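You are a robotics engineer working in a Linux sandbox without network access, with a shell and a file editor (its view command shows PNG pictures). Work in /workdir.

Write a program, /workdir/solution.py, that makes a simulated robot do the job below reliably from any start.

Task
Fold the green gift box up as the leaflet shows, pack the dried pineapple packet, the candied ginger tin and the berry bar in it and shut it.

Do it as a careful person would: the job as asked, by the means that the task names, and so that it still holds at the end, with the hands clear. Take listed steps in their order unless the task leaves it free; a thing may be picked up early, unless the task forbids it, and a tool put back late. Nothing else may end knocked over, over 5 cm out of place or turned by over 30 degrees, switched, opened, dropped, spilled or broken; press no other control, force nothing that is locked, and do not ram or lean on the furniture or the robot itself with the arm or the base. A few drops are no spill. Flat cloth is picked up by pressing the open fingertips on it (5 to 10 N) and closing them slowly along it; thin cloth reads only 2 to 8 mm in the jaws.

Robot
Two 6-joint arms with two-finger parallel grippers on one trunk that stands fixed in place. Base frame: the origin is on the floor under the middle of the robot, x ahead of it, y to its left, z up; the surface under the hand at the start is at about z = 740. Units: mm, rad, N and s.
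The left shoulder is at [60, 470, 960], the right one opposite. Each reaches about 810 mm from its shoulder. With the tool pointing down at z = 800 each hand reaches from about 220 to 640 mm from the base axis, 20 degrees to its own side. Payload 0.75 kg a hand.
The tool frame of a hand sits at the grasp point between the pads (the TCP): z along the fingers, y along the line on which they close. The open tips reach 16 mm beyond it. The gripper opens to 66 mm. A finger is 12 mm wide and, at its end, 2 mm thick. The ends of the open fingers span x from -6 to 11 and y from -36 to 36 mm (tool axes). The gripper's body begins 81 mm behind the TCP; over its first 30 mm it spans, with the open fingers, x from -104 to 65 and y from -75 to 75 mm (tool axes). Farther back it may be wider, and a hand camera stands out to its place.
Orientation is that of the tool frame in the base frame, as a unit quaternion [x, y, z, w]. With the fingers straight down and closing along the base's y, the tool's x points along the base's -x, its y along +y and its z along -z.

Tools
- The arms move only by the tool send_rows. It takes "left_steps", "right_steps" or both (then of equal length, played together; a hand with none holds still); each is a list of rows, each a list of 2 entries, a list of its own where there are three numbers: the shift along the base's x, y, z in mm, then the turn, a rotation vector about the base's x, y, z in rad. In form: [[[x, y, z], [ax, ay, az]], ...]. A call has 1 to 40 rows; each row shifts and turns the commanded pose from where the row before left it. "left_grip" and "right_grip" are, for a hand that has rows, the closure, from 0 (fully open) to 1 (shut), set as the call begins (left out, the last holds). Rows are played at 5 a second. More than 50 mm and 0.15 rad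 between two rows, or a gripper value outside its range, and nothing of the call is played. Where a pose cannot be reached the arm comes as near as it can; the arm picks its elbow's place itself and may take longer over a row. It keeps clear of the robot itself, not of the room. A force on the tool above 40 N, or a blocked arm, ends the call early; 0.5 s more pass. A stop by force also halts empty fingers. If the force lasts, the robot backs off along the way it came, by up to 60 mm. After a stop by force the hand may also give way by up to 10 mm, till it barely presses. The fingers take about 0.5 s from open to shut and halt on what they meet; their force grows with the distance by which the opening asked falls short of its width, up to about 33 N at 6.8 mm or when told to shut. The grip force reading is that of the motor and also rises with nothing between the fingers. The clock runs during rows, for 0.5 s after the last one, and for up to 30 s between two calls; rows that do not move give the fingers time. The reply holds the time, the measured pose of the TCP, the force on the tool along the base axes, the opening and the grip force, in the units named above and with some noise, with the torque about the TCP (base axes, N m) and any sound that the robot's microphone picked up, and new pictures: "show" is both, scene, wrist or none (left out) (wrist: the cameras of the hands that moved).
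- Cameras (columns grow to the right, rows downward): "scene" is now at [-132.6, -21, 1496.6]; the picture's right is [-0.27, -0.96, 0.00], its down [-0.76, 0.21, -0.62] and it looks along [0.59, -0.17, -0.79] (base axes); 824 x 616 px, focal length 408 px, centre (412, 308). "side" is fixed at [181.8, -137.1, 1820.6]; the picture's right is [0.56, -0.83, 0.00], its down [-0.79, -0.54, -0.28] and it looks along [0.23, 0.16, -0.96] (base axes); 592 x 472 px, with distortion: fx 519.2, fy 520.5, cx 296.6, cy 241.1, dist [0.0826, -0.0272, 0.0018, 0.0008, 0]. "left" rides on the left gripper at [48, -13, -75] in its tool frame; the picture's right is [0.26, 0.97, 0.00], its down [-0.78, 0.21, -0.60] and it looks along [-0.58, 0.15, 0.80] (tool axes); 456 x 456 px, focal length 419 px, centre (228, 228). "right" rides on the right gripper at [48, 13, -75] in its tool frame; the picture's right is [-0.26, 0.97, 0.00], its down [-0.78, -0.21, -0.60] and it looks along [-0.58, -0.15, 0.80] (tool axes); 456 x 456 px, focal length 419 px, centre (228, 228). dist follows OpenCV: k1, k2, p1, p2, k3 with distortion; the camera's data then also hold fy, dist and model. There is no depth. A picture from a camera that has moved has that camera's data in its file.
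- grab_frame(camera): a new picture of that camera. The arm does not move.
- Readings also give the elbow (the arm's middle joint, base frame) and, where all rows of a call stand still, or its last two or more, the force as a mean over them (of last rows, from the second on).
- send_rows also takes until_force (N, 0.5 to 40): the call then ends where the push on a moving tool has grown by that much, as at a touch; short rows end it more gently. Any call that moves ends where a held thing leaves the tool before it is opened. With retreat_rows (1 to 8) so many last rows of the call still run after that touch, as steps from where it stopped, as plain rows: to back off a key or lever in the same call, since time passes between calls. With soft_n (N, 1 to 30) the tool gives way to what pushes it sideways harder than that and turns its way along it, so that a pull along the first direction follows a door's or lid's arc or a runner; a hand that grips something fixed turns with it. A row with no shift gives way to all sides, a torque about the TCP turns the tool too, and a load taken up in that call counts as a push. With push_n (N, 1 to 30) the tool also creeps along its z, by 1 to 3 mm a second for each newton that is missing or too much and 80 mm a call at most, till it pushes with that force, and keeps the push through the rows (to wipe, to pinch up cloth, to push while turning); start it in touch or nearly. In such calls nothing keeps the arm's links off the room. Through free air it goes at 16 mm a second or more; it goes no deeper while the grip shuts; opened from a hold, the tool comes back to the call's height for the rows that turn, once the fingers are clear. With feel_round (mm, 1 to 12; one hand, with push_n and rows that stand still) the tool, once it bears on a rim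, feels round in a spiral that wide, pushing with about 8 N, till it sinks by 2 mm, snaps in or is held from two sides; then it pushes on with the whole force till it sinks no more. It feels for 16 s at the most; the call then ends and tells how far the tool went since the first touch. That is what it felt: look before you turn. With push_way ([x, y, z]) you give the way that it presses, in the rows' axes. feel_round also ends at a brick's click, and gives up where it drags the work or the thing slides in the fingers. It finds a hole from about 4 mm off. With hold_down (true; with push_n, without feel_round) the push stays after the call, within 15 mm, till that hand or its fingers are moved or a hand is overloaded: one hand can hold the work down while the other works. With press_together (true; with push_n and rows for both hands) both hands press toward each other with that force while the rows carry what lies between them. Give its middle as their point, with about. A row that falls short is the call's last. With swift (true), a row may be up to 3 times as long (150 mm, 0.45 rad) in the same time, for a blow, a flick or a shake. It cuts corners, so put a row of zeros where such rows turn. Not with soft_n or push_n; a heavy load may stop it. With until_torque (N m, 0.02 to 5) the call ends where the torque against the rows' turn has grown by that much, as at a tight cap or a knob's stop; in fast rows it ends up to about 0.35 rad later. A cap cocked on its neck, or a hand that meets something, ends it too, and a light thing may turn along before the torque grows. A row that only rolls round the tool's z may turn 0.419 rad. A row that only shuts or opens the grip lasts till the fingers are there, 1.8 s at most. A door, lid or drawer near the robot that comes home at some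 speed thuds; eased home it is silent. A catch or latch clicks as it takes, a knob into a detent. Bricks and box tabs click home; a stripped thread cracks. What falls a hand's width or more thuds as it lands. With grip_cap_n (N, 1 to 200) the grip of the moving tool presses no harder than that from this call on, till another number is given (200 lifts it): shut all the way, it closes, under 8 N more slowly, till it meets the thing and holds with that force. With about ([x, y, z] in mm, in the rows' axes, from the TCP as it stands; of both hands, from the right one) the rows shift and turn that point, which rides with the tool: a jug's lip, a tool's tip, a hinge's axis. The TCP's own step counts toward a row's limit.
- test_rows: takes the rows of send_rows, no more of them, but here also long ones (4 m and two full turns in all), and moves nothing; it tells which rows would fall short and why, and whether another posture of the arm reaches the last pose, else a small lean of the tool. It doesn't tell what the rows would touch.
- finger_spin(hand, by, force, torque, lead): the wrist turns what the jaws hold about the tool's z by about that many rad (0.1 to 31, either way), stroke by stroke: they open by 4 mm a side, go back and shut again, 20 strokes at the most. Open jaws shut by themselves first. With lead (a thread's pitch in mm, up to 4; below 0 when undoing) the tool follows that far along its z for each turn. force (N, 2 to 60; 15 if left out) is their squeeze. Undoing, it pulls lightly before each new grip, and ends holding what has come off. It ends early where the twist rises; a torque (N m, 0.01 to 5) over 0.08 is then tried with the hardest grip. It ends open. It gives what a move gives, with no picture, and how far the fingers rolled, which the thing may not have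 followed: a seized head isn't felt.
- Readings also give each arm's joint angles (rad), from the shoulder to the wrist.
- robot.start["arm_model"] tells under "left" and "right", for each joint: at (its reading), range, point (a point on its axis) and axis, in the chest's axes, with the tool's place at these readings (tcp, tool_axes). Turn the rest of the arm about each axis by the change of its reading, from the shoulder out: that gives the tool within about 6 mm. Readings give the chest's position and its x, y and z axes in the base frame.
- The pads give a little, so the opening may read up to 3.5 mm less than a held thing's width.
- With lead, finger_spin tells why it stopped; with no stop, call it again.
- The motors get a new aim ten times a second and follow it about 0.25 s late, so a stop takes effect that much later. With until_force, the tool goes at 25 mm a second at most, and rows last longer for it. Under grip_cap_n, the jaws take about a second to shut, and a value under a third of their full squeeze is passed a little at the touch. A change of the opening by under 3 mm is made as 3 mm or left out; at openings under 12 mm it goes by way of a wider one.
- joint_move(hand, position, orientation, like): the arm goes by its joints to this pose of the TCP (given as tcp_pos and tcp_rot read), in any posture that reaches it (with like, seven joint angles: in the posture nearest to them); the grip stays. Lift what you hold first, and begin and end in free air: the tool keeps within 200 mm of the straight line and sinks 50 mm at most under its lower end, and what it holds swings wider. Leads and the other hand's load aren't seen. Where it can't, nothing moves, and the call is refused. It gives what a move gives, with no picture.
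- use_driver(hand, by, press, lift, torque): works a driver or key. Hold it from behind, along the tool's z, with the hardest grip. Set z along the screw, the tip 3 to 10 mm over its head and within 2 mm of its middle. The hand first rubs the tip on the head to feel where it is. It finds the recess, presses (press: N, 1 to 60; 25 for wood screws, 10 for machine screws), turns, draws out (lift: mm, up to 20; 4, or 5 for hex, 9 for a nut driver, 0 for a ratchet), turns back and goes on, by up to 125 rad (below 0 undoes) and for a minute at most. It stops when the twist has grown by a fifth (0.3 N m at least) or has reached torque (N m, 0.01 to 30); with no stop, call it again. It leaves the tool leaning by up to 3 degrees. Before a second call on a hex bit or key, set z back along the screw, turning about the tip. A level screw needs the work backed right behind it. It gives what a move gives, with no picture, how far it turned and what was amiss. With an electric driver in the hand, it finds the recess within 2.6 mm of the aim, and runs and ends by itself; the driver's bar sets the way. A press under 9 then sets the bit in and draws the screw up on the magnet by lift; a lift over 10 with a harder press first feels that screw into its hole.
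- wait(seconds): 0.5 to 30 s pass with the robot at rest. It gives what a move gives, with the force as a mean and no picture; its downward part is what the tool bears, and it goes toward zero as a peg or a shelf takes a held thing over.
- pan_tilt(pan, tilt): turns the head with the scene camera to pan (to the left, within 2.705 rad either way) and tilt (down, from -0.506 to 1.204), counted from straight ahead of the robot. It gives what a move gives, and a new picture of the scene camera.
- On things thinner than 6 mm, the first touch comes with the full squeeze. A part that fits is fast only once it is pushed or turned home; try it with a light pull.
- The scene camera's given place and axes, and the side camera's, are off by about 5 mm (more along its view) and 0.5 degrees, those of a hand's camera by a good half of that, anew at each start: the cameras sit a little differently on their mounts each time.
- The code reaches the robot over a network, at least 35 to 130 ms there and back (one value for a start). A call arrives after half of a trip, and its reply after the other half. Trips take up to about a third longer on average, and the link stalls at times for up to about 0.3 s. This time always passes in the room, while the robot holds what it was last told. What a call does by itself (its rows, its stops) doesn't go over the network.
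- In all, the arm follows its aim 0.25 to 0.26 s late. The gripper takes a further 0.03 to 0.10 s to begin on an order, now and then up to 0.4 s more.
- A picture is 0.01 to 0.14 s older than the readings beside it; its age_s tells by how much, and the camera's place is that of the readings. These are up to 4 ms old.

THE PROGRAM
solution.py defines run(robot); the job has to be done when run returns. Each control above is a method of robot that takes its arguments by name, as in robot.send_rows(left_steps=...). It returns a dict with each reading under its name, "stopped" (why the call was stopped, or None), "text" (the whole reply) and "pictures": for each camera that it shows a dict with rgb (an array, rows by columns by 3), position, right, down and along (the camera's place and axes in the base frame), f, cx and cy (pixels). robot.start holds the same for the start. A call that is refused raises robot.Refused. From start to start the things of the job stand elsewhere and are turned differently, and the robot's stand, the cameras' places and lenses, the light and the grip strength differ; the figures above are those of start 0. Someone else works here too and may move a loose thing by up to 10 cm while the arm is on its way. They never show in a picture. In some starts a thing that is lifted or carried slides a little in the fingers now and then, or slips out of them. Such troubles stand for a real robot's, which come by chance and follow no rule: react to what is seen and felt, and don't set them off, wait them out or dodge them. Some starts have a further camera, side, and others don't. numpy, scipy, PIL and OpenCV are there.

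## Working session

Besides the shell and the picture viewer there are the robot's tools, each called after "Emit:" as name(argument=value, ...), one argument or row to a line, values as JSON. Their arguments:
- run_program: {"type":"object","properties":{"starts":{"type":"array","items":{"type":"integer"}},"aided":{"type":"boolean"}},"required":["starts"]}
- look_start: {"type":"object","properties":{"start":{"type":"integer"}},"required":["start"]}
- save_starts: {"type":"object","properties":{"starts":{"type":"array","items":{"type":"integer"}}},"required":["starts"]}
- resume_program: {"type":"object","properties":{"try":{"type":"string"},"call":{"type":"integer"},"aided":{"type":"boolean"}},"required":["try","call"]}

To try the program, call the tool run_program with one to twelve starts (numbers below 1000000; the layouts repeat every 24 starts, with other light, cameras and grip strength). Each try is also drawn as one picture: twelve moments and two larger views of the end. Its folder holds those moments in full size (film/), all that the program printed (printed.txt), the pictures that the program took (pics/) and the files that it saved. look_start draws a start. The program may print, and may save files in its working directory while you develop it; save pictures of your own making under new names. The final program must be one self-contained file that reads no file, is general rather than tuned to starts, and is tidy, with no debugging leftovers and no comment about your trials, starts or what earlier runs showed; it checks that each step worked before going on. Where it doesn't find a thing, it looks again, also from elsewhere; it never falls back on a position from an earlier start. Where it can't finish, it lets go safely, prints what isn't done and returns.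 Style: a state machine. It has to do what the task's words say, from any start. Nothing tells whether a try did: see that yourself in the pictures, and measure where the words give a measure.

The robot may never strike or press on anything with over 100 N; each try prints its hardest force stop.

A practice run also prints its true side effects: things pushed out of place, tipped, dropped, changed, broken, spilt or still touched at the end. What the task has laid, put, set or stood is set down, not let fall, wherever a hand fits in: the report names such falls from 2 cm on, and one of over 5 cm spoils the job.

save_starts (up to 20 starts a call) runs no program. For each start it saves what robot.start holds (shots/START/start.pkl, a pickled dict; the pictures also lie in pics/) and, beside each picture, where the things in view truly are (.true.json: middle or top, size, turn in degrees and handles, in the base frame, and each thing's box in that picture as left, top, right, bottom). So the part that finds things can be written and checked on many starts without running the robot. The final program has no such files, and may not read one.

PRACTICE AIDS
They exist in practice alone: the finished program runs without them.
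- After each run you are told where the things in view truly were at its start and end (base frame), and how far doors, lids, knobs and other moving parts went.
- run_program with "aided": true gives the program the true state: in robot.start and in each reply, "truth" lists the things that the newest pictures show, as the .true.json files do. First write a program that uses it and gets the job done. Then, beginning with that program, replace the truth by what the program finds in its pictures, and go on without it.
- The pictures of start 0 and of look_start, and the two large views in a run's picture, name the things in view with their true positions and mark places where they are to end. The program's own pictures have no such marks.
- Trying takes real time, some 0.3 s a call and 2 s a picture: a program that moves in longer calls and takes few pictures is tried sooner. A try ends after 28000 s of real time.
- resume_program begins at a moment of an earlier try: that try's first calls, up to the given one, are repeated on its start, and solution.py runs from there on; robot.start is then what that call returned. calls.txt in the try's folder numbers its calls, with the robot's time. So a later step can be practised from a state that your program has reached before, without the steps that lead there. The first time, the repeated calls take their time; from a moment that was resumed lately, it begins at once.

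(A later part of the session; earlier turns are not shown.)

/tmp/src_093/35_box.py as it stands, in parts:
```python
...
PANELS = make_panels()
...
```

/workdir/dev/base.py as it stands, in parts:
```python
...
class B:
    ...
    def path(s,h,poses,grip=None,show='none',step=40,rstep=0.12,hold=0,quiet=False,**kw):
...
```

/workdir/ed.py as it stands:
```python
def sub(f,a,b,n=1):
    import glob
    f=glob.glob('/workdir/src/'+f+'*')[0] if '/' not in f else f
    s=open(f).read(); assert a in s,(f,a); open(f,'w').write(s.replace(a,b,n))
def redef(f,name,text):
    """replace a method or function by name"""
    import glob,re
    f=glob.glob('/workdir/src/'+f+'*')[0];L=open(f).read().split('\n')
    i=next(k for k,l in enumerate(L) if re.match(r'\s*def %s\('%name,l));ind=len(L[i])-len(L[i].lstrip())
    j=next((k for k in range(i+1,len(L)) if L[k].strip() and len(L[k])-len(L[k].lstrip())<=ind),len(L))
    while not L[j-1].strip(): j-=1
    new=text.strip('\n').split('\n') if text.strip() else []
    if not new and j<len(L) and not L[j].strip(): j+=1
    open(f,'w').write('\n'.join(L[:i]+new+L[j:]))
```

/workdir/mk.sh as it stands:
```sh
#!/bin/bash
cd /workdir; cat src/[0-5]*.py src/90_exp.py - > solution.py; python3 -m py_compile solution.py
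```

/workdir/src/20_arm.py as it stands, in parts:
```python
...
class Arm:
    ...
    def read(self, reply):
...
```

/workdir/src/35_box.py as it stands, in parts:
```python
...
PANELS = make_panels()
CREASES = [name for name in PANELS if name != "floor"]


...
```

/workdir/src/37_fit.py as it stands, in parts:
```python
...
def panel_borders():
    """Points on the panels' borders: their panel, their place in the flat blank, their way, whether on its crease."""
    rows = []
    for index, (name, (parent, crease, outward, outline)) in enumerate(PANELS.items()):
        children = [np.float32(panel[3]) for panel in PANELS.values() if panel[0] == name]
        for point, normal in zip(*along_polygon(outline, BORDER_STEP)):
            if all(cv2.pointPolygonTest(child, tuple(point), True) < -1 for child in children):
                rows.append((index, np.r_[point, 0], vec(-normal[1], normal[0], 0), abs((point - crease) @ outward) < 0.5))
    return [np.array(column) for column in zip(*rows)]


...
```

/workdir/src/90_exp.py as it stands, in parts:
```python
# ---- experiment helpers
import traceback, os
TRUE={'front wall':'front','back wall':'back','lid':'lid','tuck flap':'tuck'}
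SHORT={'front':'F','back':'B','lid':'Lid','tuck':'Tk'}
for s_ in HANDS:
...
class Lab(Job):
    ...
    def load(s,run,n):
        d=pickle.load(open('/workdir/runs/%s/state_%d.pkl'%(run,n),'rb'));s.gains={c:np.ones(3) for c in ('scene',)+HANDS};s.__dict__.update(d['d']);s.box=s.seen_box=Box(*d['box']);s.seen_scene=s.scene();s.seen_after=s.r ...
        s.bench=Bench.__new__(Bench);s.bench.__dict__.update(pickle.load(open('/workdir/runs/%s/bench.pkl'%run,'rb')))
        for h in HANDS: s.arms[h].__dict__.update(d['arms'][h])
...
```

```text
start 5022: the program ran to its end; ended at 2017 s after 816 calls; force stops 0; side effects: none; picture: runs/101_start5022/film.png
truly, at the start (base frame, mm): green gift box middle [455.0, -132.0, 741.0], turned 133.0 degrees; dried pineapple packet middle [357.0, 119.0, 753.0], turned -177.0 degrees; green gift box inside top [452.0, -135.0, 742.0], turned 133.0 degrees; candied ginger tin middle [534.0, 16.0, 753.0], turned -109.0 degrees; berry bar middle [268.0, 44.0, 750.0], turned -133.0 degrees; green gift box back wall middle [399.0, -185.0, 741.0], turned to -0.0 degrees (shut 90.0, open 0.0); green gift box lid middle [345.0, -236.0, 741.0], turned to -0.0 degrees (shut 90.0, open 0.0); green gift box right back ear middle [328.0, -107.0, 741.0], turned to 0.0 degrees (shut 90.0, open 0.0); green gift box right lid wing middle [278.0, -168.0, 741.0], turned to 0.0 degrees (shut 90.0, open 0.0); green gift box right outer wall middle [378.0, -52.0, 741.0], turned to -0.0 degrees (shut 90.0, open 0.0); green gift box left back ear middle [473.0, -260.0, 741.0], turned to 0.0 degrees (shut 90.0, open 0.0); green gift box left lid wing middle [410.0, -307.0, 741.0], turned to 0.0 degrees (shut 90.0, open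 0.0); green gift box right wall top middle [360.0, -32.0, 741.0], turned to -0.0 degrees (shut 90.0, open 0.0); green gift box tuck flap middle [293.0, -285.0, 741.0], turned to -0.0 degrees (shut 90.0, open 0.0); green gift box left outer wall middle [531.0, -213.0, 741.0], turned to -0.0 degrees (shut 90.0, open 0.0); green gift box front wall middle [510.0, -80.0, 741.0], turned to 0.0 degrees (shut 90.0, open 0.0)
truly, at the end (base frame, mm): green gift box middle [360.0, 34.0, 741.0], turned -90.0 degrees; dried pineapple packet middle [363.0, 29.0, 755.0], turned 91.0 degrees; green gift box inside top [364.0, 34.0, 742.0], turned -90.0 degrees; candied ginger tin middle [360.0, -11.0, 755.0], turned -48.0 degrees; berry bar middle [360.0, 77.0, 752.0], turned -90.0 degrees; chard marker middle [365.0, 275.0, 775.0], turned -90.0 degrees; kale marker middle [415.0, 275.0, 775.0], turned -90.0 degrees; level float middle [275.0, 315.0, 781.0], turned -90.0 degrees; filler cap middle [280.0, 240.0, 749.0], turned -90.0 degrees; green gift box left wall top middle [361.0, 118.0, 791.0], turned to 91.9 degrees (shut 90.0, open 0.0); lamp post middle [531.0, 248.0, 835.0], turned -90.0 degrees; lamp post middle [531.0, 302.0, 835.0], turned -90.0 degrees; basil marker middle [465.0, 275.0, 775.0], turned -90.0 degrees; green gift box left outer wall middle [361.0, 120.0, 766.0], turned to 89.5 degrees (shut 90.0, open 0.0); green gift box left lid wing middle [360.0, 112.0, 771.0], turned to 88.8 degrees (shut 90.0, open 0.0); green gift box left front ear middle [331.0, 118.0, 765.0], turned to 89.4 degrees (shut 90.0, open 0.0)
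truly, parts that move: green gift box back wall turns from 90 (shut) to 0 (open) degrees: -0 at the start, -3.2 to 145.2 on the way, 90.9 at the end; green gift box lid turns from 90 (shut) to 0 (open) degrees: -0 at the start, -85.3 to 91.5 on the way, 91.5 at the end; green gift box right back ear turns from 90 (shut) to 0 (open) degrees: 0 at the start, -17 to 152.2 on the way, 89.5 at the end; green gift box right lid wing turns from 90 (shut) to 0 (open) degrees: 0 at the start, 0 to 149 on the way, 88.8 at the end; green gift box right outer wall turns from 90 (shut) to 0 (open) degrees: -0 at the start, -1.2 to 90.5 on the way, 89.5 at the end; green gift box left back ear turns from 90 (shut) to 0 (open) degrees: 0 at the start, -17 to 152 on the way, 89.4 at the end; green gift box left lid wing turns from 90 (shut) to 0 (open) degrees: 0 at the start, -1.8 to 148.1 on the way, 88.8 at the end; green gift box right wall top turns from 90 (shut) to 0 (open) degrees: -0 at the start, -0.6 to 100.6 on the way, 96.1 at the end
Trouble while trying to bring the flat box to the work place: the left hand finds no free way to [596. 312. 791.]
Trouble while trying to pack the goods: a move fell short: stopped in row 5 (left hand): the held thing left the tool; the commanded pose is now the measured one
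Done: the box is folded, packed and shut

start 5023: the program ran to its end; ended at 1698 s after 685 calls; force stops 0; side effects: none; picture: runs/101_start5023/film.png
truly, at the start (base frame, mm): green gift box middle [427.0, -108.0, 741.0], turned -114.0 degrees; dried pineapple packet middle [397.0, 219.0, 753.0], turned -162.0 degrees; green gift box inside top [430.0, -109.0, 742.0], turned -114.0 degrees; candied ginger tin middle [598.0, 115.0, 753.0], turned -96.0 degrees; berry bar middle [522.0, 173.0, 750.0], turned -147.0 degrees; green gift box front wall middle [358.0, -77.0, 741.0], turned to 0.0 degrees (shut 90.0, open 0.0); lamp post middle [531.0, 298.0, 835.0], turned -90.0 degrees; green gift box right front ear middle [316.0, -174.0, 741.0], turned to -0.0 degrees (shut 90.0, open 0.0); chard marker middle [365.0, 325.0, 775.0], turned -90.0 degrees; kale marker middle [415.0, 325.0, 775.0], turned -90.0 degrees; green gift box right outer wall middle [382.0, -209.0, 741.0], turned to -0.0 degrees (shut 90.0, open 0.0); basil marker middle [465.0, 325.0, 775.0], turned -90.0 degrees; filler cap middle [280.0, 290.0, 749.0], turned -90.0 degrees; green gift box left front ear middle [401.0, 19.0, 741.0], turned to -0.0 degrees (shut 90.0, open 0.0); lamp post middle [531.0, 352.0, 835.0], turned -90.0 degrees; green gift box right wall top middle [371.0, -234.0, 741.0], turned to -0.0 degrees (shut 90.0, open 0.0)
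truly, at the end (base frame, mm): green gift box middle [365.0, 30.0, 741.0], turned -90.0 degrees; dried pineapple packet middle [365.0, 25.0, 755.0], turned 90.0 degrees; green gift box inside top [369.0, 30.0, 742.0], turned -90.0 degrees; candied ginger tin middle [366.0, -16.0, 755.0], turned -126.0 degrees; berry bar middle [366.0, 73.0, 752.0], turned -89.0 degrees; chard marker middle [365.0, 325.0, 775.0], turned -90.0 degrees; kale marker middle [415.0, 325.0, 775.0], turned -90.0 degrees; filler cap middle [280.0, 290.0, 749.0], turned -90.0 degrees; level float middle [275.0, 365.0, 781.0], turned -90.0 degrees; lamp post middle [531.0, 298.0, 835.0], turned -90.0 degrees; green gift box left wall top middle [365.0, 114.0, 791.0], turned to 90.1 degrees (shut 90.0, open 0.0); basil marker middle [465.0, 325.0, 775.0], turned -90.0 degrees; lamp post middle [531.0, 352.0, 835.0], turned -90.0 degrees; green gift box left front ear middle [336.0, 114.0, 765.0], turned to 89.4 degrees (shut 90.0, open 0.0); green gift box left outer wall middle [365.0, 116.0, 766.0], turned to 89.5 degrees (shut 90.0, open 0.0); green gift box left lid wing middle [364.0, 108.0, 771.0], turned to 88.8 degrees (shut 90.0, open 0.0)
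truly, parts that move: green gift box front wall turns from 90 (shut) to 0 (open) degrees: 0 at the start, 0 to 148.1 on the way, 89.3 at the end; green gift box right front ear turns from 90 (shut) to 0 (open) degrees: -0 at the start, -14.7 to 151.9 on the way, 89.4 at the end; green gift box right outer wall turns from 90 (shut) to 0 (open) degrees: -0 at the start, -2.2 to 90.5 on the way, 89.5 at the end; green gift box left front ear turns from 90 (shut) to 0 (open) degrees: -0 at the start, -14.7 to 150.3 on the way, 89.4 at the end; green gift box right wall top turns from 90 (shut) to 0 (open) degrees: -0 at the start, -0.3 to 103.3 on the way, 95.9 at the end; green gift box right inner wall turns from 90 (shut) to 0 (open) degrees: -0 at the start, -0.1 to 106.6 on the way, 83.9 at the end; green gift box left outer wall turns from 90 (shut) to 0 (open) degrees: -0 at the start, -3.4 to 90.5 on the way, 89.5 at the end; green gift box left wall top turns from 90 (shut) to 0 (open) degrees: -0 at the start, -0.8 to 103.3 on the way, 90.1 at the end
Trouble while trying to fold the front and back walls up: a move fell short: out of reach
Done: the box is folded, packed and shut

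start 5024: the program ran to its end; ended at 1685 s after 693 calls; force stops 0; side effects: none; picture: runs/101_start5024/film.png
truly, at the start (base frame, mm): green gift box middle [437.0, -212.0, 741.0], turned -166.0 degrees; dried pineapple packet middle [553.0, 91.0, 753.0], turned -95.0 degrees; green gift box inside top [438.0, -216.0, 742.0], turned -166.0 degrees; candied ginger tin middle [474.0, 218.0, 753.0], turned 128.0 degrees; berry bar middle [280.0, 49.0, 750.0], turned -97.0 degrees; green gift box right outer wall middle [330.0, -240.0, 741.0], turned to -0.0 degrees (shut 90.0, open 0.0); green gift box right wall top middle [303.0, -247.0, 741.0], turned to 0.0 degrees (shut 90.0, open 0.0); green gift box right front ear middle [317.0, -167.0, 741.0], turned to -0.0 degrees (shut 90.0, open 0.0); green gift box right inner wall middle [278.0, -254.0, 741.0], turned to 0.0 degrees (shut 90.0, open 0.0); green gift box right back ear middle [354.0, -311.0, 741.0], turned to 0.0 degrees (shut 90.0, open 0.0); green gift box front wall middle [418.0, -139.0, 741.0], turned to -0.0 degrees (shut 90.0, open 0.0); green gift box back wall middle [456.0, -286.0, 741.0], turned to 0.0 degrees (shut 90.0, open 0.0); lamp post middle [531.0, 298.0, 835.0], turned -90.0 degrees; chard marker middle [365.0, 325.0, 775.0], turned -90.0 degrees; filler cap middle [280.0, 290.0, 749.0], turned -90.0 degrees; kale marker middle [415.0, 325.0, 775.0], turned -90.0 degrees
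truly, at the end (base frame, mm): green gift box middle [372.0, 40.0, 741.0], turned -91.0 degrees; dried pineapple packet middle [370.0, 35.0, 755.0], turned -92.0 degrees; green gift box inside top [376.0, 40.0, 742.0], turned -91.0 degrees; candied ginger tin middle [372.0, -7.0, 755.0], turned 37.0 degrees; berry bar middle [373.0, 81.0, 752.0], turned -90.0 degrees; chard marker middle [365.0, 325.0, 775.0], turned -90.0 degrees; filler cap middle [280.0, 290.0, 749.0], turned -90.0 degrees; kale marker middle [415.0, 325.0, 775.0], turned -90.0 degrees; green gift box left wall top middle [374.0, 123.0, 791.0], turned to 93.1 degrees (shut 90.0, open 0.0); level float middle [275.0, 365.0, 781.0], turned -90.0 degrees; lamp post middle [531.0, 298.0, 835.0], turned -90.0 degrees; basil marker middle [465.0, 325.0, 775.0], turned -90.0 degrees; green gift box left front ear middle [345.0, 124.0, 765.0], turned to 89.4 degrees (shut 90.0, open 0.0); green gift box left outer wall middle [374.0, 126.0, 766.0], turned to 89.5 degrees (shut 90.0, open 0.0); green gift box left lid wing middle [373.0, 118.0, 771.0], turned to 88.8 degrees (shut 90.0, open 0.0); green gift box left inner wall middle [374.0, 121.0, 766.0], turned to 86.0 degrees (shut 90.0, open 0.0)
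truly, parts that move: green gift box right outer wall turns from 90 (shut) to 0 (open) degrees: -0 at the start, -1.6 to 90.5 on the way, 89.5 at the end; green gift box right wall top turns from 90 (shut) to 0 (open) degrees: 0 at the start, -0.6 to 101.1 on the way, 95.1 at the end; green gift box right front ear turns from 90 (shut) to 0 (open) degrees: -0 at the start, -24.1 to 150.5 on the way, 89.4 at the end; green gift box right inner wall turns from 90 (shut) to 0 (open) degrees: 0 at the start, 0 to 107.1 on the way, 84.1 at the end; green gift box right back ear turns from 90 (shut) to 0 (open) degrees: 0 at the start, -18.3 to 153.2 on the way, 89.4 at the end; green gift box front wall turns from 90 (shut) to 0 (open) degrees: -0 at the start, -0 to 151.4 on the way, 89.3 at the end; green gift box back wall turns from 90 (shut) to 0 (open) degrees: 0 at the start, -3.3 to 145.6 on the way, 90.9 at the end; green gift box right lid wing turns from 90 (shut) to 0 (open) degrees: 0 at the start, 0 to 147.9 on the way, 88.8 at the end
Done: the box is folded, packed and shut

start 5025: the program ran to its end; ended at 1763 s after 722 calls; force stops 0; side effects: none; picture: runs/101_start5025/film.png
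truly, at the start (base frame, mm): green gift box middle [409.0, -41.0, 741.0], turned 170.0 degrees; dried pineapple packet middle [307.0, 228.0, 753.0], turned -5.0 degrees; green gift box inside top [408.0, -45.0, 742.0], turned 170.0 degrees; candied ginger tin middle [433.0, 268.0, 753.0], turned -8.0 degrees; berry bar middle [522.0, 284.0, 750.0], turned -50.0 degrees; green gift box right back ear middle [293.0, -97.0, 741.0], turned to 0.0 degrees (shut 90.0, open 0.0); green gift box right outer wall middle [299.0, -23.0, 741.0], turned to -0.0 degrees (shut 90.0, open 0.0); green gift box back wall middle [396.0, -116.0, 741.0], turned to -0.0 degrees (shut 90.0, open 0.0); green gift box right wall top middle [272.0, -18.0, 741.0], turned to -0.0 degrees (shut 90.0, open 0.0); green gift box right inner wall middle [246.0, -14.0, 741.0], turned to -0.0 degrees (shut 90.0, open 0.0); green gift box right lid wing middle [289.0, -176.0, 741.0], turned to 0.0 degrees (shut 90.0, open 0.0); green gift box right front ear middle [317.0, 49.0, 741.0], turned to -0.0 degrees (shut 90.0, open 0.0); green gift box lid middle [384.0, -190.0, 741.0], turned to -0.0 degrees (shut 90.0, open 0.0); green gift box front wall middle [421.0, 33.0, 741.0], turned to 0.0 degrees (shut 90.0, open 0.0); green gift box left back ear middle [500.0, -132.0, 741.0], turned to 0.0 degrees (shut 90.0, open 0.0); green gift box left outer wall middle [518.0, -60.0, 741.0], turned to -0.0 degrees (shut 90.0, open 0.0)
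truly, at the end (base frame, mm): green gift box middle [357.0, 31.0, 741.0], turned -90.0 degrees; dried pineapple packet middle [356.0, 26.0, 755.0], turned 89.0 degrees; green gift box inside top [361.0, 31.0, 742.0], turned -90.0 degrees; berry bar middle [359.0, 72.0, 752.0], turned -90.0 degrees; green gift box left wall top middle [357.0, 114.0, 791.0], turned to 90.9 degrees (shut 90.0, open 0.0); filler cap middle [330.0, 390.0, 749.0], turned -90.0 degrees; green gift box left front ear middle [328.0, 114.0, 765.0], turned to 89.4 degrees (shut 90.0, open 0.0); green gift box left outer wall middle [357.0, 117.0, 766.0], turned to 89.5 degrees (shut 90.0, open 0.0); green gift box left lid wing middle [356.0, 108.0, 771.0], turned to 88.8 degrees (shut 90.0, open 0.0); green gift box left inner wall middle [357.0, 111.0, 767.0], turned to 88.2 degrees (shut 90.0, open 0.0); green gift box left back ear middle [386.0, 114.0, 764.0], turned to 89.4 degrees (shut 90.0, open 0.0); chard marker middle [415.0, 425.0, 775.0], turned -90.0 degrees; vent cap middle [470.0, -375.0, 750.0], turned -90.0 degrees; level float middle [325.0, 465.0, 781.0], turned -90.0 degrees; kale marker middle [465.0, 425.0, 775.0], turned -90.0 degrees; green gift box lid middle [357.0, 31.0, 789.0], turned to 91.1 degrees (shut 90.0, open 0.0)
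truly, parts that move: green gift box right back ear turns from 90 (shut) to 0 (open) degrees: 0 at the start, -1.4 to 151.5 on the way, 89.5 at the end; green gift box right outer wall turns from 90 (shut) to 0 (open) degrees: -0 at the start, -1.1 to 90.5 on the way, 89.5 at the end; green gift box back wall turns from 90 (shut) to 0 (open) degrees: -0 at the start, -3.4 to 136.5 on the way, 91.3 at the end; green gift box right wall top turns from 90 (shut) to 0 (open) degrees: -0 at the start, -0.6 to 102.3 on the way, 95.5 at the end; green gift box right inner wall turns from 90 (shut) to 0 (open) degrees: -0 at the start, -0.1 to 106.4 on the way, 83.9 at the end; green gift box right lid wing turns from 90 (shut) to 0 (open) degrees: 0 at the start, 0 to 147.4 on the way, 88.5 at the end; green gift box right front ear turns from 90 (shut) to 0 (open) degrees: -0 at the start, -19.1 to 152.6 on the way, 89.4 at the end; green gift box lid turns from 90 (shut) to 0 (open) degrees: -0 at the start, -79.5 to 91.1 on the way, 91.1 at the end
Trouble while trying to pack the goods: the pineapple packet is not where it was
Done: the box is folded, packed and shut

start 5026: the program ran to its end; ended at 1671 s after 671 calls; force stops 0; side effects: none; picture: runs/101_start5026/film.png
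truly, at the start (base frame, mm): green gift box middle [291.0, -164.0, 741.0], turned -102.0 degrees; dried pineapple packet middle [307.0, 99.0, 753.0], turned 114.0 degrees; green gift box inside top [295.0, -165.0, 742.0], turned -102.0 degrees; candied ginger tin middle [546.0, 60.0, 753.0], turned 134.0 degrees; berry bar middle [436.0, 127.0, 750.0], turned -90.0 degrees; chard marker middle [365.0, 275.0, 775.0], turned -90.0 degrees; green gift box left inner wall middle [325.0, -3.0, 741.0], turned to -0.0 degrees (shut 90.0, open 0.0); filler cap middle [280.0, 240.0, 749.0], turned -90.0 degrees; lamp post middle [531.0, 248.0, 835.0], turned -90.0 degrees; kale marker middle [415.0, 275.0, 775.0], turned -90.0 degrees; green gift box left wall top middle [319.0, -29.0, 741.0], turned to -0.0 degrees (shut 90.0, open 0.0); basil marker middle [465.0, 275.0, 775.0], turned -90.0 degrees; green gift box left outer wall middle [314.0, -56.0, 741.0], turned to -0.0 degrees (shut 90.0, open 0.0); green gift box back wall middle [365.0, -180.0, 741.0], turned to -0.0 degrees (shut 90.0, open 0.0); green gift box left front ear middle [240.0, -46.0, 741.0], turned to -0.0 degrees (shut 90.0, open 0.0); lamp post middle [531.0, 302.0, 835.0], turned -90.0 degrees
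truly, at the end (base frame, mm): green gift box middle [367.0, 21.0, 741.0], turned -90.0 degrees; dried pineapple packet middle [370.0, 16.0, 755.0], turned 92.0 degrees; green gift box inside top [371.0, 21.0, 742.0], turned -90.0 degrees; candied ginger tin middle [368.0, -34.0, 755.0], turned -76.0 degrees; berry bar middle [365.0, 65.0, 752.0], turned -90.0 degrees; chard marker middle [365.0, 275.0, 775.0], turned -90.0 degrees; kale marker middle [415.0, 275.0, 775.0], turned -90.0 degrees; level float middle [275.0, 315.0, 781.0], turned -90.0 degrees; filler cap middle [280.0, 240.0, 749.0], turned -90.0 degrees; lamp post middle [531.0, 302.0, 835.0], turned -90.0 degrees; lamp post middle [531.0, 248.0, 835.0], turned -90.0 degrees; basil marker middle [465.0, 275.0, 775.0], turned -90.0 degrees; green gift box left wall top middle [368.0, 105.0, 791.0], turned to 94.8 degrees (shut 90.0, open 0.0); parts holder middle [450.0, 275.0, 758.0], turned -90.0 degrees; green gift box left front ear middle [338.0, 105.0, 765.0], turned to 89.4 degrees (shut 90.0, open 0.0); green gift box left outer wall middle [368.0, 108.0, 766.0], turned to 89.5 degrees (shut 90.0, open 0.0)
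truly, parts that move: green gift box left inner wall turns from 90 (shut) to 0 (open) degrees: -0 at the start, -0 to 97.3 on the way, 84.3 at the end; green gift box left wall top turns from 90 (shut) to 0 (open) degrees: -0 at the start, -0.6 to 103.4 on the way, 94.8 at the end; green gift box left outer wall turns from 90 (shut) to 0 (open) degrees: -0 at the start, -2.6 to 90.5 on the way, 89.5 at the end; green gift box back wall turns from 90 (shut) to 0 (open) degrees: -0 at the start, -3.3 to 142.7 on the way, 90.9 at the end; green gift box left front ear turns from 90 (shut) to 0 (open) degrees: -0 at the start, -23.8 to 151.5 on the way, 89.4 at the end; green gift box front wall turns from 90 (shut) to 0 (open) degrees: 0 at the start, 0 to 151.2 on the way, 89.3 at the end; green gift box right outer wall turns from 90 (shut) to 0 (open) degrees: -0 at the start, -0.7 to 90.6 on the way, 89.5 at the end; green gift box right back ear turns from 90 (shut) to 0 (open) degrees: 0 at the start, -10.3 to 151.5 on the way, 89.5 at the end
Done: the box is folded, packed and shut

start 5027: the program ran to its end; ended at 1700 s after 701 calls; force stops 0; side effects: none; picture: runs/101_start5027/film.png
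truly, at the start (base frame, mm): green gift box middle [385.0, -115.0, 741.0], turned -119.0 degrees; dried pineapple packet middle [349.0, 198.0, 753.0], turned -146.0 degrees; green gift box inside top [389.0, -117.0, 742.0], turned -119.0 degrees; candied ginger tin middle [528.0, 168.0, 753.0], turned 15.0 degrees; berry bar middle [344.0, 99.0, 750.0], turned -102.0 degrees; green gift box front wall middle [319.0, -78.0, 741.0], turned to 0.0 degrees (shut 90.0, open 0.0); green gift box right front ear middle [269.0, -171.0, 741.0], turned to -0.0 degrees (shut 90.0, open 0.0); green gift box right outer wall middle [332.0, -212.0, 741.0], turned to -0.0 degrees (shut 90.0, open 0.0); green gift box left front ear middle [371.0, 13.0, 741.0], turned to -0.0 degrees (shut 90.0, open 0.0); green gift box right wall top middle [319.0, -236.0, 741.0], turned to -0.0 degrees (shut 90.0, open 0.0); green gift box back wall middle [452.0, -152.0, 741.0], turned to -0.0 degrees (shut 90.0, open 0.0); green gift box left outer wall middle [439.0, -18.0, 741.0], turned to -0.0 degrees (shut 90.0, open 0.0); green gift box right back ear middle [400.0, -243.0, 741.0], turned to 0.0 degrees (shut 90.0, open 0.0); green gift box right inner wall middle [306.0, -259.0, 741.0], turned to -0.0 degrees (shut 90.0, open 0.0); green gift box left wall top middle [452.0, 6.0, 741.0], turned to -0.0 degrees (shut 90.0, open 0.0); green gift box left back ear middle [501.0, -58.0, 741.0], turned to 0.0 degrees (shut 90.0, open 0.0)
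truly, at the end (base frame, mm): green gift box middle [360.0, 31.0, 741.0], turned -89.0 degrees; dried pineapple packet middle [359.0, 26.0, 755.0], turned 90.0 degrees; green gift box inside top [364.0, 31.0, 742.0], turned -89.0 degrees; candied ginger tin middle [360.0, -17.0, 755.0], turned -75.0 degrees; berry bar middle [360.0, 72.0, 752.0], turned -89.0 degrees; filler cap middle [330.0, 290.0, 749.0], turned -90.0 degrees; chard marker middle [415.0, 325.0, 775.0], turned -90.0 degrees; level float middle [325.0, 365.0, 781.0], turned -90.0 degrees; green gift box left wall top middle [359.0, 114.0, 791.0], turned to 91.4 degrees (shut 90.0, open 0.0); green gift box left front ear middle [330.0, 114.0, 765.0], turned to 89.4 degrees (shut 90.0, open 0.0); kale marker middle [465.0, 325.0, 775.0], turned -90.0 degrees; green gift box left outer wall middle [359.0, 117.0, 766.0], turned to 89.5 degrees (shut 90.0, open 0.0); green gift box left lid wing middle [359.0, 108.0, 771.0], turned to 88.8 degrees (shut 90.0, open 0.0); green gift box left inner wall middle [359.0, 111.0, 767.0], turned to 87.7 degrees (shut 90.0, open 0.0); green gift box left back ear middle [388.0, 114.0, 764.0], turned to 89.4 degrees (shut 90.0, open 0.0); basil marker middle [515.0, 325.0, 775.0], turned -90.0 degrees
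truly, parts that move: green gift box front wall turns from 90 (shut) to 0 (open) degrees: 0 at the start, 0 to 151.1 on the way, 89.3 at the end; green gift box right front ear turns from 90 (shut) to 0 (open) degrees: -0 at the start, -23.4 to 152.2 on the way, 89.4 at the end; green gift box right outer wall turns from 90 (shut) to 0 (open) degrees: -0 at the start, -2.2 to 90.5 on the way, 89.5 at the end; green gift box left front ear turns from 90 (shut) to 0 (open) degrees: -0 at the start, -23.4 to 151.6 on the way, 89.4 at the end; green gift box right wall top turns from 90 (shut) to 0 (open) degrees: -0 at the start, -0.6 to 103.2 on the way, 95.3 at the end; green gift box back wall turns from 90 (shut) to 0 (open) degrees: -0 at the start, -3.4 to 145.3 on the way, 91.2 at the end; green gift box left outer wall turns from 90 (shut) to 0 (open) degrees: -0 at the start, -2.9 to 90.5 on the way, 89.5 at the end; green gift box right back ear turns from 90 (shut) to 0 (open) degrees: 0 at the start, -17.2 to 151.2 on the way, 89.5 at the end
Done: the box is folded, packed and shut
```

View /workdir/runs/101_start5025/film.png

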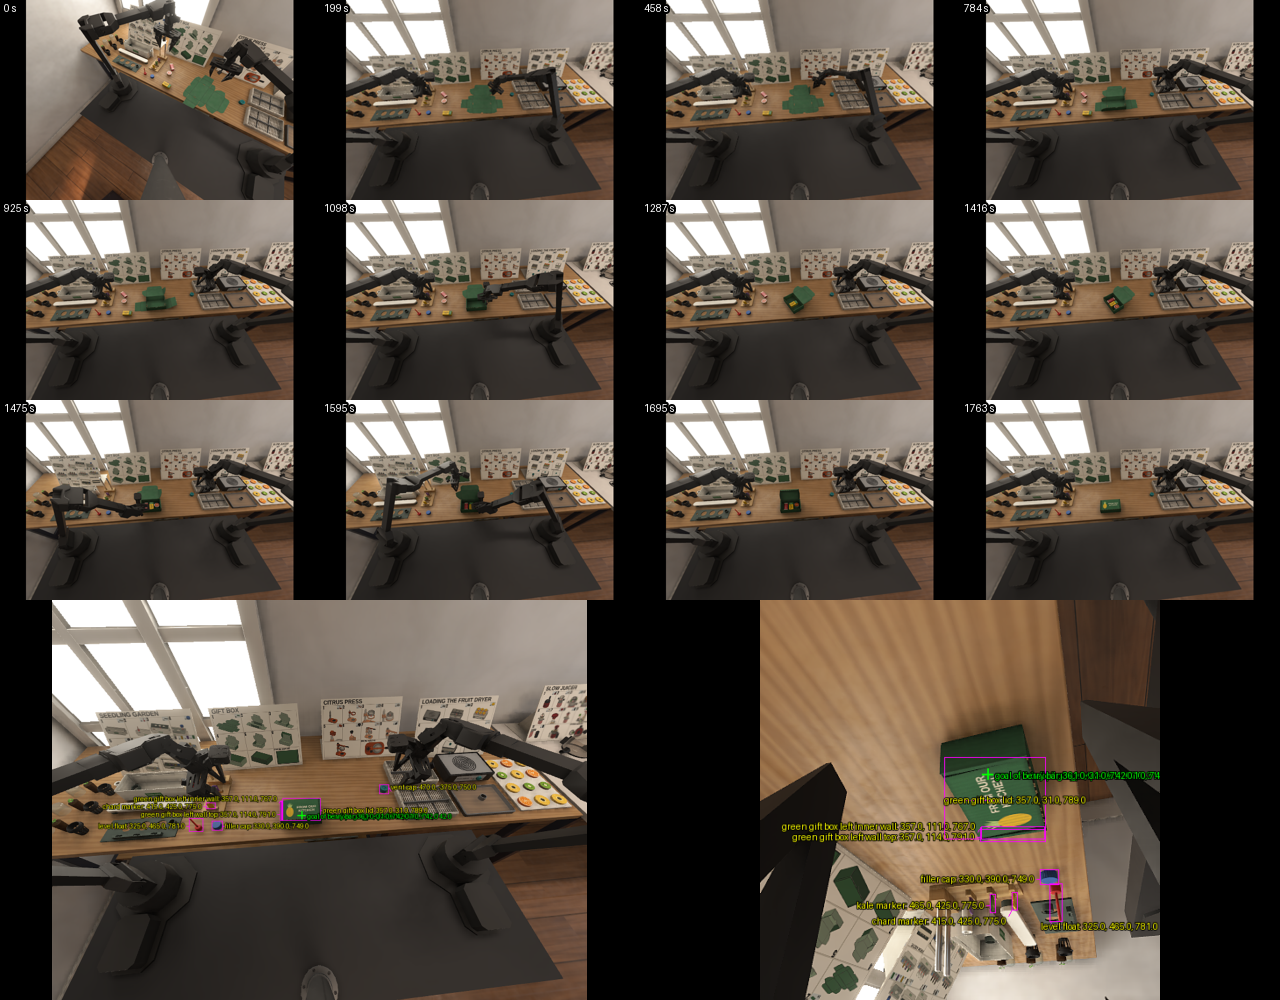

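```bash
cd /workdir; cp solution.py /tmp/solution_101.py; rm -rf /tmp/src_101; cp -r src /tmp/src_101; ls runs/101_start5025 runs/101_start5025/film; ls runs/101_start5025/pics | tail -50 | tr '\n' ' '; tail -3 runs/101_start5025/calls.txt | cut -c1-300; df -h /workdir | tail -1; du -sh runs
```

```text
runs/101_start5025:
calls.txt
film
film.png
pics
printed.txt
solution.py

runs/101_start5025/film:
00_0s.png
01_199s.png
02_458s.png
03_784s.png
04_925s.png
05_1098s.png
06_1287s.png
07_1416s.png
08_1475s.png
09_1595s.png
10_1695s.png
11_1763s.png
627_scene.json 627_scene.png 628_left.json 628_left.png 629_right.json 629_right.png 631_scene.json 631_scene.png 639_scene.json 639_scene.png 656_scene.json 656_scene.png 657_left.json 657_left.png 658_right.json 658_right.png 660_scene.json 660_scene.png 667_scene.json 667_scene.png 685_scene.json 685_scene.png 686_left.json 686_left.png 687_right.json 687_right.png 689_scene.json 689_scene.png 696_scene.json 696_scene.png 715_scene.json 715_scene.png 716_left.json 716_left.png 717_right.json 717_right.png 719_scene.json 719_scene.png 748_scene.json 748_scene.png 749_left.json 749_left.png 750_right.json 750_right.png 752_scene.json 752_scene.png 753_left.json 753_left.png 754_right.json 754_right.png 720 1763.0 s grab_frame
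721 1763.3 s grab_frame
722 1763.4 s grab_frame
/dev/vda        252G   16G   66G  20% /
14G	runs
```

```bash
cd /workdir; cat > ends.py <<'E'
import sys,glob,json,cv2,numpy as np,os
rows=[]
def crop(f,r=95,at=(365,30,770)):
    d=json.load(open(f[:-4]+'.json'));im=cv2.imread(f)
    A=np.column_stack([d['right'],d['down'],d['along']]);l=(np.array(at)-d['position'])@A;u,v=np.int32(l[:2]/l[2]*d['f']+(d['cx'],d['cy']))
    im=cv2.copyMakeBorder(im,200,200,200,200,0)[v+200-r:v+200+r,u+200-r:u+200+r]
    im=cv2.resize(im,(210,210),interpolation=cv2.INTER_CUBIC);return cv2.convertScaleAbs(im,alpha=110/max(im.mean(),30))
for run in sorted(glob.glob('runs/%s_start*'%sys.argv[1])):
    n=lambda f:int(os.path.basename(f).split('_')[0])
    R=sorted(glob.glob(run+'/pics/*_right.png'),key=n);S={n(f):f for f in glob.glob(run+'/pics/*_scene.png')}
    t=[crop(S[n(R[-3])-2],52),crop(S[n(R[-1])-2],42),crop(R[-1],125)]
    cv2.putText(t[0],run.split('start')[1],(3,15),0,0.55,(255,255,255),2);rows.append(np.hstack(t))
if len(rows)%2: rows.append(rows[0]*0)
cv2.imwrite('v/ends.png',np.vstack([np.hstack(rows[i:i+2]) for i in range(0,len(rows),2)]))
E
python3 ends.py 101
```

```text
(no output)
```

View /workdir/v/ends.png

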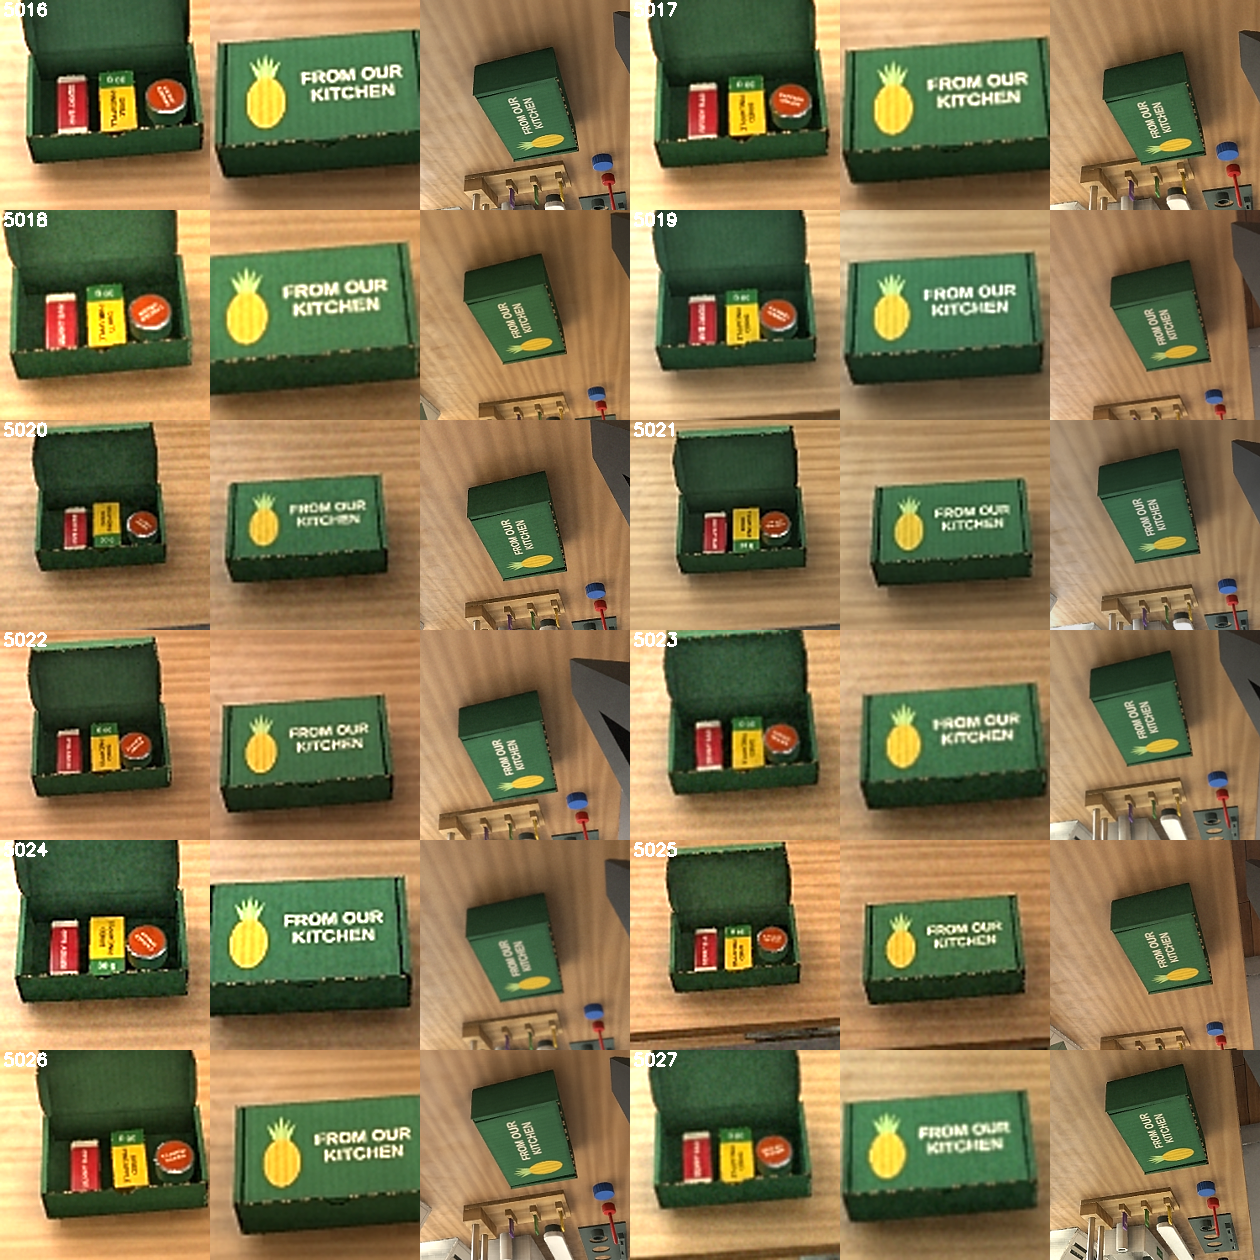

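```bash
cd /workdir; cat > /tmp/e3.py <<'E'
exec(open('/workdir/ed.py').read())
sub('35','CREASES = [name for name in PANELS if name != "floor"]\n','')
sub('90','import traceback, os\n','import traceback, os\nCREASES = [name for name in PANELS if name != "floor"]\n')
sub('37','for index, (name, (parent, crease, outward, outline)) in enumerate','for index, (name, (_, crease, outward, outline)) in enumerate')
E
python3 /tmp/e3.py; grep -n "CREASES" *.py | grep -v "^solution" | cut -c1-80 | head; ./mk.sh <<'E'
def exp(s): s.max_fails=8;s.run()
E
cat sum.py
```

```text
ds.py:7:def angle_text(A,m=1.5): return ' '.join('%s=%.0f'%(SHORT[n],A[n]) for n
ds.py:32:def diff(b,t,m=2.5): return '%5.1f %5.1f %4.1f '%(*(b.place-t.place)[:2
ev.py:25:        b,t=merged(Box(*o['b'])),merged(Box(*o['t']));e=np.r_[(b.place-
ev.py:27:    print('q pct',np.percentile([o['q'] for o in O],(1,5,50),axis=0).ro
# summary of runs: python3 sum.py prefix
import sys,glob,re,collections
for D in sorted(glob.glob('/workdir/runs/%s*'%sys.argv[1]),key=lambda d:int(d.split('start')[1])):
    try: L=open(D+'/out.txt').read().split('\n')
    except: print(D,'no out');continue
    st=[' '.join(l.split()[1:-2]) for l in L if l.startswith('STEP')];c=collections.Counter(st)
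    rep={k:v for k,v in c.items() if (v>1 and k not in('drag_blank',) and not k.startswith('calib')) or k.startswith(('press_','reseat','fetch','drag_good','free'))}
    k=int(D.split('start')[1]);P=open(D+'/printed.txt').read().strip().split('\n')
    print('==',D.split('/')[-1],'L%d'%(k%24),'drags',c['drag_blank'],'parks',sum(l.startswith('park') for l in L),rep,L[-2],'|',P[-1][:8])
    for l,n in collections.Counter(l.split(': ',1)[-1][:110] for l in P if l.startswith('Trouble')).items(): print('     ',n,l)
    for l in L:
        if l.startswith('BUG') or l.startswith('ABORT') and 'Keyb' not in l: print('     ',l[:300])
```

Emit:
run_program(
  starts=[3036,3037,5030,5031,5032,5033,3018,5035,5036,5037,5038,3071],
  aided=true,
)

```text
start 3036: the program ran to its end; ended at 1620 s after 650 calls; force stops 0; side effects: none; picture: runs/102_start3036/film.png
truly, at the start (base frame, mm): green gift box middle [368.0, 4.0, 741.0], turned -112.0 degrees; dried pineapple packet middle [271.0, 241.0, 753.0], turned 171.0 degrees; green gift box inside top [371.0, 3.0, 742.0], turned -112.0 degrees; candied ginger tin middle [461.0, 250.0, 753.0], turned 5.0 degrees; berry bar middle [565.0, 259.0, 750.0], turned 122.0 degrees; lamp post middle [531.0, 348.0, 835.0], turned -90.0 degrees; chard marker middle [365.0, 375.0, 775.0], turned -90.0 degrees; kale marker middle [415.0, 375.0, 775.0], turned -90.0 degrees; lamp post middle [531.0, 402.0, 835.0], turned -90.0 degrees; basil marker middle [465.0, 375.0, 775.0], turned -90.0 degrees; parts holder middle [450.0, 375.0, 758.0], turned -90.0 degrees; filler cap middle [280.0, 340.0, 749.0], turned -90.0 degrees; level float middle [275.0, 415.0, 781.0], turned -90.0 degrees; green gift box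 left inner wall middle [429.0, 157.0, 741.0], turned to -0.0 degrees (shut 90.0, open 0.0); green gift box right front ear middle [259.0, -66.0, 741.0], turned to -0.0 degrees (shut 90.0, open 0.0); green gift box right outer wall middle [326.0, -99.0, 741.0], turned to -0.0 degrees (shut 90.0, open 0.0)
truly, at the end (base frame, mm): green gift box middle [364.0, 32.0, 741.0], turned -89.0 degrees; dried pineapple packet middle [369.0, 23.0, 755.0], turned 98.0 degrees; green gift box inside top [368.0, 33.0, 742.0], turned -89.0 degrees; candied ginger tin middle [368.0, -23.0, 755.0], turned -87.0 degrees; berry bar middle [363.0, 73.0, 752.0], turned 92.0 degrees; chard marker middle [365.0, 375.0, 775.0], turned -90.0 degrees; filler cap middle [280.0, 340.0, 749.0], turned -90.0 degrees; green gift box left wall top middle [362.0, 116.0, 791.0], turned to 92.2 degrees (shut 90.0, open 0.0); kale marker middle [415.0, 375.0, 775.0], turned -90.0 degrees; lamp post middle [531.0, 348.0, 835.0], turned -90.0 degrees; green gift box left front ear middle [333.0, 116.0, 765.0], turned to 89.4 degrees (shut 90.0, open 0.0); green gift box left outer wall middle [362.0, 118.0, 766.0], turned to 89.5 degrees (shut 90.0, open 0.0); green gift box left lid wing middle [362.0, 110.0, 771.0], turned to 88.8 degrees (shut 90.0, open 0.0); green gift box left inner wall middle [363.0, 113.0, 767.0], turned to 87.0 degrees (shut 90.0, open 0.0); level float middle [275.0, 415.0, 781.0], turned -90.0 degrees; basil marker middle [465.0, 375.0, 775.0], turned -90.0 degrees
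truly, parts that move: green gift box left inner wall turns from 90 (shut) to 0 (open) degrees: -0 at the start, -0 to 96.8 on the way, 87 at the end; green gift box right front ear turns from 90 (shut) to 0 (open) degrees: -0 at the start, -18.2 to 151.6 on the way, 89.4 at the end; green gift box right outer wall turns from 90 (shut) to 0 (open) degrees: -0 at the start, -2.6 to 90.5 on the way, 89.5 at the end; green gift box left front ear turns from 90 (shut) to 0 (open) degrees: -0 at the start, -18.2 to 151.5 on the way, 89.4 at the end; green gift box left wall top turns from 90 (shut) to 0 (open) degrees: -0 at the start, -0.6 to 103.6 on the way, 92.2 at the end; green gift box right inner wall turns from 90 (shut) to 0 (open) degrees: -0 at the start, -0 to 107.2 on the way, 84.1 at the end; green gift box right wall top turns from 90 (shut) to 0 (open) degrees: -0 at the start, -0.6 to 102.5 on the way, 96 at the end; green gift box back wall turns from 90 (shut) to 0 (open) degrees: -0 at the start, -3.2 to 144.7 on the way, 90.9 at the end
Done: the box is folded, packed and shut

start 3037: the program ran to its end; ended at 1730 s after 710 calls; force stops 0; side effects: none; picture: runs/102_start3037/film.png
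truly, at the start (base frame, mm): green gift box middle [369.0, -69.0, 741.0], turned -118.0 degrees; dried pineapple packet middle [332.0, 263.0, 753.0], turned 144.0 degrees; green gift box inside top [372.0, -71.0, 742.0], turned -118.0 degrees; candied ginger tin middle [323.0, 142.0, 753.0], turned 168.0 degrees; berry bar middle [585.0, 87.0, 750.0], turned -156.0 degrees; lamp post middle [531.0, 348.0, 835.0], turned -90.0 degrees; green gift box left front ear middle [352.0, 59.0, 741.0], turned to -0.0 degrees (shut 90.0, open 0.0); green gift box left inner wall middle [446.0, 77.0, 741.0], turned to -0.0 degrees (shut 90.0, open 0.0); green gift box left wall top middle [433.0, 53.0, 741.0], turned to -0.0 degrees (shut 90.0, open 0.0); chard marker middle [365.0, 375.0, 775.0], turned -90.0 degrees; kale marker middle [415.0, 375.0, 775.0], turned -90.0 degrees; green gift box left outer wall middle [421.0, 29.0, 741.0], turned to -0.0 degrees (shut 90.0, open 0.0); filler cap middle [280.0, 340.0, 749.0], turned -90.0 degrees; green gift box right front ear middle [254.0, -127.0, 741.0], turned to -0.0 degrees (shut 90.0, open 0.0); green gift box front wall middle [302.0, -34.0, 741.0], turned to 0.0 degrees (shut 90.0, open 0.0); basil marker middle [465.0, 375.0, 775.0], turned -90.0 degrees
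truly, at the end (base frame, mm): green gift box middle [364.0, 34.0, 741.0], turned -91.0 degrees; dried pineapple packet middle [364.0, 29.0, 755.0], turned 89.0 degrees; green gift box inside top [368.0, 34.0, 742.0], turned -91.0 degrees; candied ginger tin middle [367.0, -20.0, 755.0], turned 107.0 degrees; berry bar middle [363.0, 73.0, 752.0], turned -88.0 degrees; chard marker middle [365.0, 375.0, 775.0], turned -90.0 degrees; filler cap middle [280.0, 340.0, 749.0], turned -90.0 degrees; green gift box left wall top middle [365.0, 118.0, 791.0], turned to 91.2 degrees (shut 90.0, open 0.0); kale marker middle [415.0, 375.0, 775.0], turned -90.0 degrees; green gift box left front ear middle [335.0, 118.0, 765.0], turned to 89.4 degrees (shut 90.0, open 0.0); green gift box left outer wall middle [365.0, 120.0, 766.0], turned to 89.5 degrees (shut 90.0, open 0.0); green gift box left lid wing middle [364.0, 112.0, 771.0], turned to 88.8 degrees (shut 90.0, open 0.0); lamp post middle [531.0, 348.0, 835.0], turned -90.0 degrees; level float middle [275.0, 415.0, 781.0], turned -90.0 degrees; green gift box left inner wall middle [365.0, 115.0, 767.0], turned to 88.0 degrees (shut 90.0, open 0.0); basil marker middle [465.0, 375.0, 775.0], turned -90.0 degrees
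truly, parts that move: green gift box left front ear turns from 90 (shut) to 0 (open) degrees: -0 at the start, -17.8 to 151.6 on the way, 89.4 at the end; green gift box left inner wall turns from 90 (shut) to 0 (open) degrees: -0 at the start, -0 to 103.6 on the way, 88 at the end; green gift box left wall top turns from 90 (shut) to 0 (open) degrees: -0 at the start, -0.6 to 100.8 on the way, 91.2 at the end; green gift box left outer wall turns from 90 (shut) to 0 (open) degrees: -0 at the start, -0.9 to 90.1 on the way, 89.5 at the end; green gift box right front ear turns from 90 (shut) to 0 (open) degrees: -0 at the start, -17.8 to 150.9 on the way, 89.4 at the end; green gift box front wall turns from 90 (shut) to 0 (open) degrees: 0 at the start, 0 to 149.1 on the way, 89.1 at the end; green gift box right outer wall turns from 90 (shut) to 0 (open) degrees: -0 at the start, -1.9 to 90.5 on the way, 89.5 at the end; green gift box right inner wall turns from 90 (shut) to 0 (open) degrees: -0 at the start, -0.1 to 106.3 on the way, 83 at the end
Done: the box is folded, packed and shut

start 5030: the program ran to its end; ended at 1680 s after 698 calls; force stops 0; side effects: none; picture: runs/102_start5030/film.png
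truly, at the start (base frame, mm): green gift box middle [354.0, -107.0, 741.0], turned 172.0 degrees; dried pineapple packet middle [346.0, 208.0, 753.0], turned -68.0 degrees; green gift box inside top [353.0, -111.0, 742.0], turned 172.0 degrees; candied ginger tin middle [567.0, 166.0, 753.0], turned 5.0 degrees; berry bar middle [321.0, 80.0, 750.0], turned 168.0 degrees; lamp post middle [531.0, 298.0, 835.0], turned -90.0 degrees; chard marker middle [365.0, 325.0, 775.0], turned -90.0 degrees; kale marker middle [415.0, 325.0, 775.0], turned -90.0 degrees; lamp post middle [531.0, 352.0, 835.0], turned -90.0 degrees; basil marker middle [465.0, 325.0, 775.0], turned -90.0 degrees; filler cap middle [280.0, 290.0, 749.0], turned -90.0 degrees; green gift box back wall middle [343.0, -182.0, 741.0], turned to -0.0 degrees (shut 90.0, open 0.0); parts holder middle [450.0, 325.0, 758.0], turned -90.0 degrees; level float middle [275.0, 365.0, 781.0], turned -90.0 degrees; green gift box right outer wall middle [244.0, -91.0, 741.0], turned to -0.0 degrees (shut 90.0, open 0.0); green gift box right back ear middle [239.0, -165.0, 741.0], turned to 0.0 degrees (shut 90.0, open 0.0)
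truly, at the end (base frame, mm): green gift box middle [357.0, 35.0, 741.0], turned -91.0 degrees; dried pineapple packet middle [358.0, 30.0, 755.0], turned 90.0 degrees; green gift box inside top [361.0, 35.0, 742.0], turned -91.0 degrees; candied ginger tin middle [358.0, -20.0, 755.0], turned 138.0 degrees; berry bar middle [359.0, 75.0, 752.0], turned -91.0 degrees; chard marker middle [365.0, 325.0, 775.0], turned -90.0 degrees; kale marker middle [415.0, 325.0, 775.0], turned -90.0 degrees; filler cap middle [280.0, 290.0, 749.0], turned -90.0 degrees; green gift box left wall top middle [359.0, 119.0, 791.0], turned to 90.7 degrees (shut 90.0, open 0.0); level float middle [275.0, 365.0, 781.0], turned -90.0 degrees; lamp post middle [531.0, 298.0, 835.0], turned -90.0 degrees; basil marker middle [465.0, 325.0, 775.0], turned -90.0 degrees; lamp post middle [531.0, 352.0, 835.0], turned -90.0 degrees; green gift box left front ear middle [329.0, 119.0, 765.0], turned to 89.4 degrees (shut 90.0, open 0.0); green gift box left outer wall middle [359.0, 121.0, 766.0], turned to 89.5 degrees (shut 90.0, open 0.0); green gift box left lid wing middle [358.0, 113.0, 771.0], turned to 88.8 degrees (shut 90.0, open 0.0)
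truly, parts that move: green gift box back wall turns from 90 (shut) to 0 (open) degrees: -0 at the start, -3.3 to 140.4 on the way, 91.2 at the end; green gift box right outer wall turns from 90 (shut) to 0 (open) degrees: -0 at the start, -0.8 to 90.5 on the way, 89.5 at the end; green gift box right back ear turns from 90 (shut) to 0 (open) degrees: 0 at the start, -5.7 to 152.4 on the way, 89.5 at the end; green gift box tuck flap turns from 90 (shut) to 0 (open) degrees: -0 at the start, -21 to 124.3 on the way, 88.4 at the end; green gift box lid turns from 90 (shut) to 0 (open) degrees: -0 at the start, -140 to 91.1 on the way, 91.1 at the end; green gift box right lid wing turns from 90 (shut) to 0 (open) degrees: 0 at the start, 0 to 148.7 on the way, 88.4 at the end; green gift box right front ear turns from 90 (shut) to 0 (open) degrees: -0 at the start, -22.2 to 151.8 on the way, 89.4 at the end; green gift box left lid wing turns from 90 (shut) to 0 (open) degrees: 0 at the start, -0.1 to 148.7 on the way, 88.8 at the end
Done: the box is folded, packed and shut

start 5031: the program ran to its end; ended at 1854 s after 734 calls; force stops 0; side effects: none; picture: runs/102_start5031/film.png
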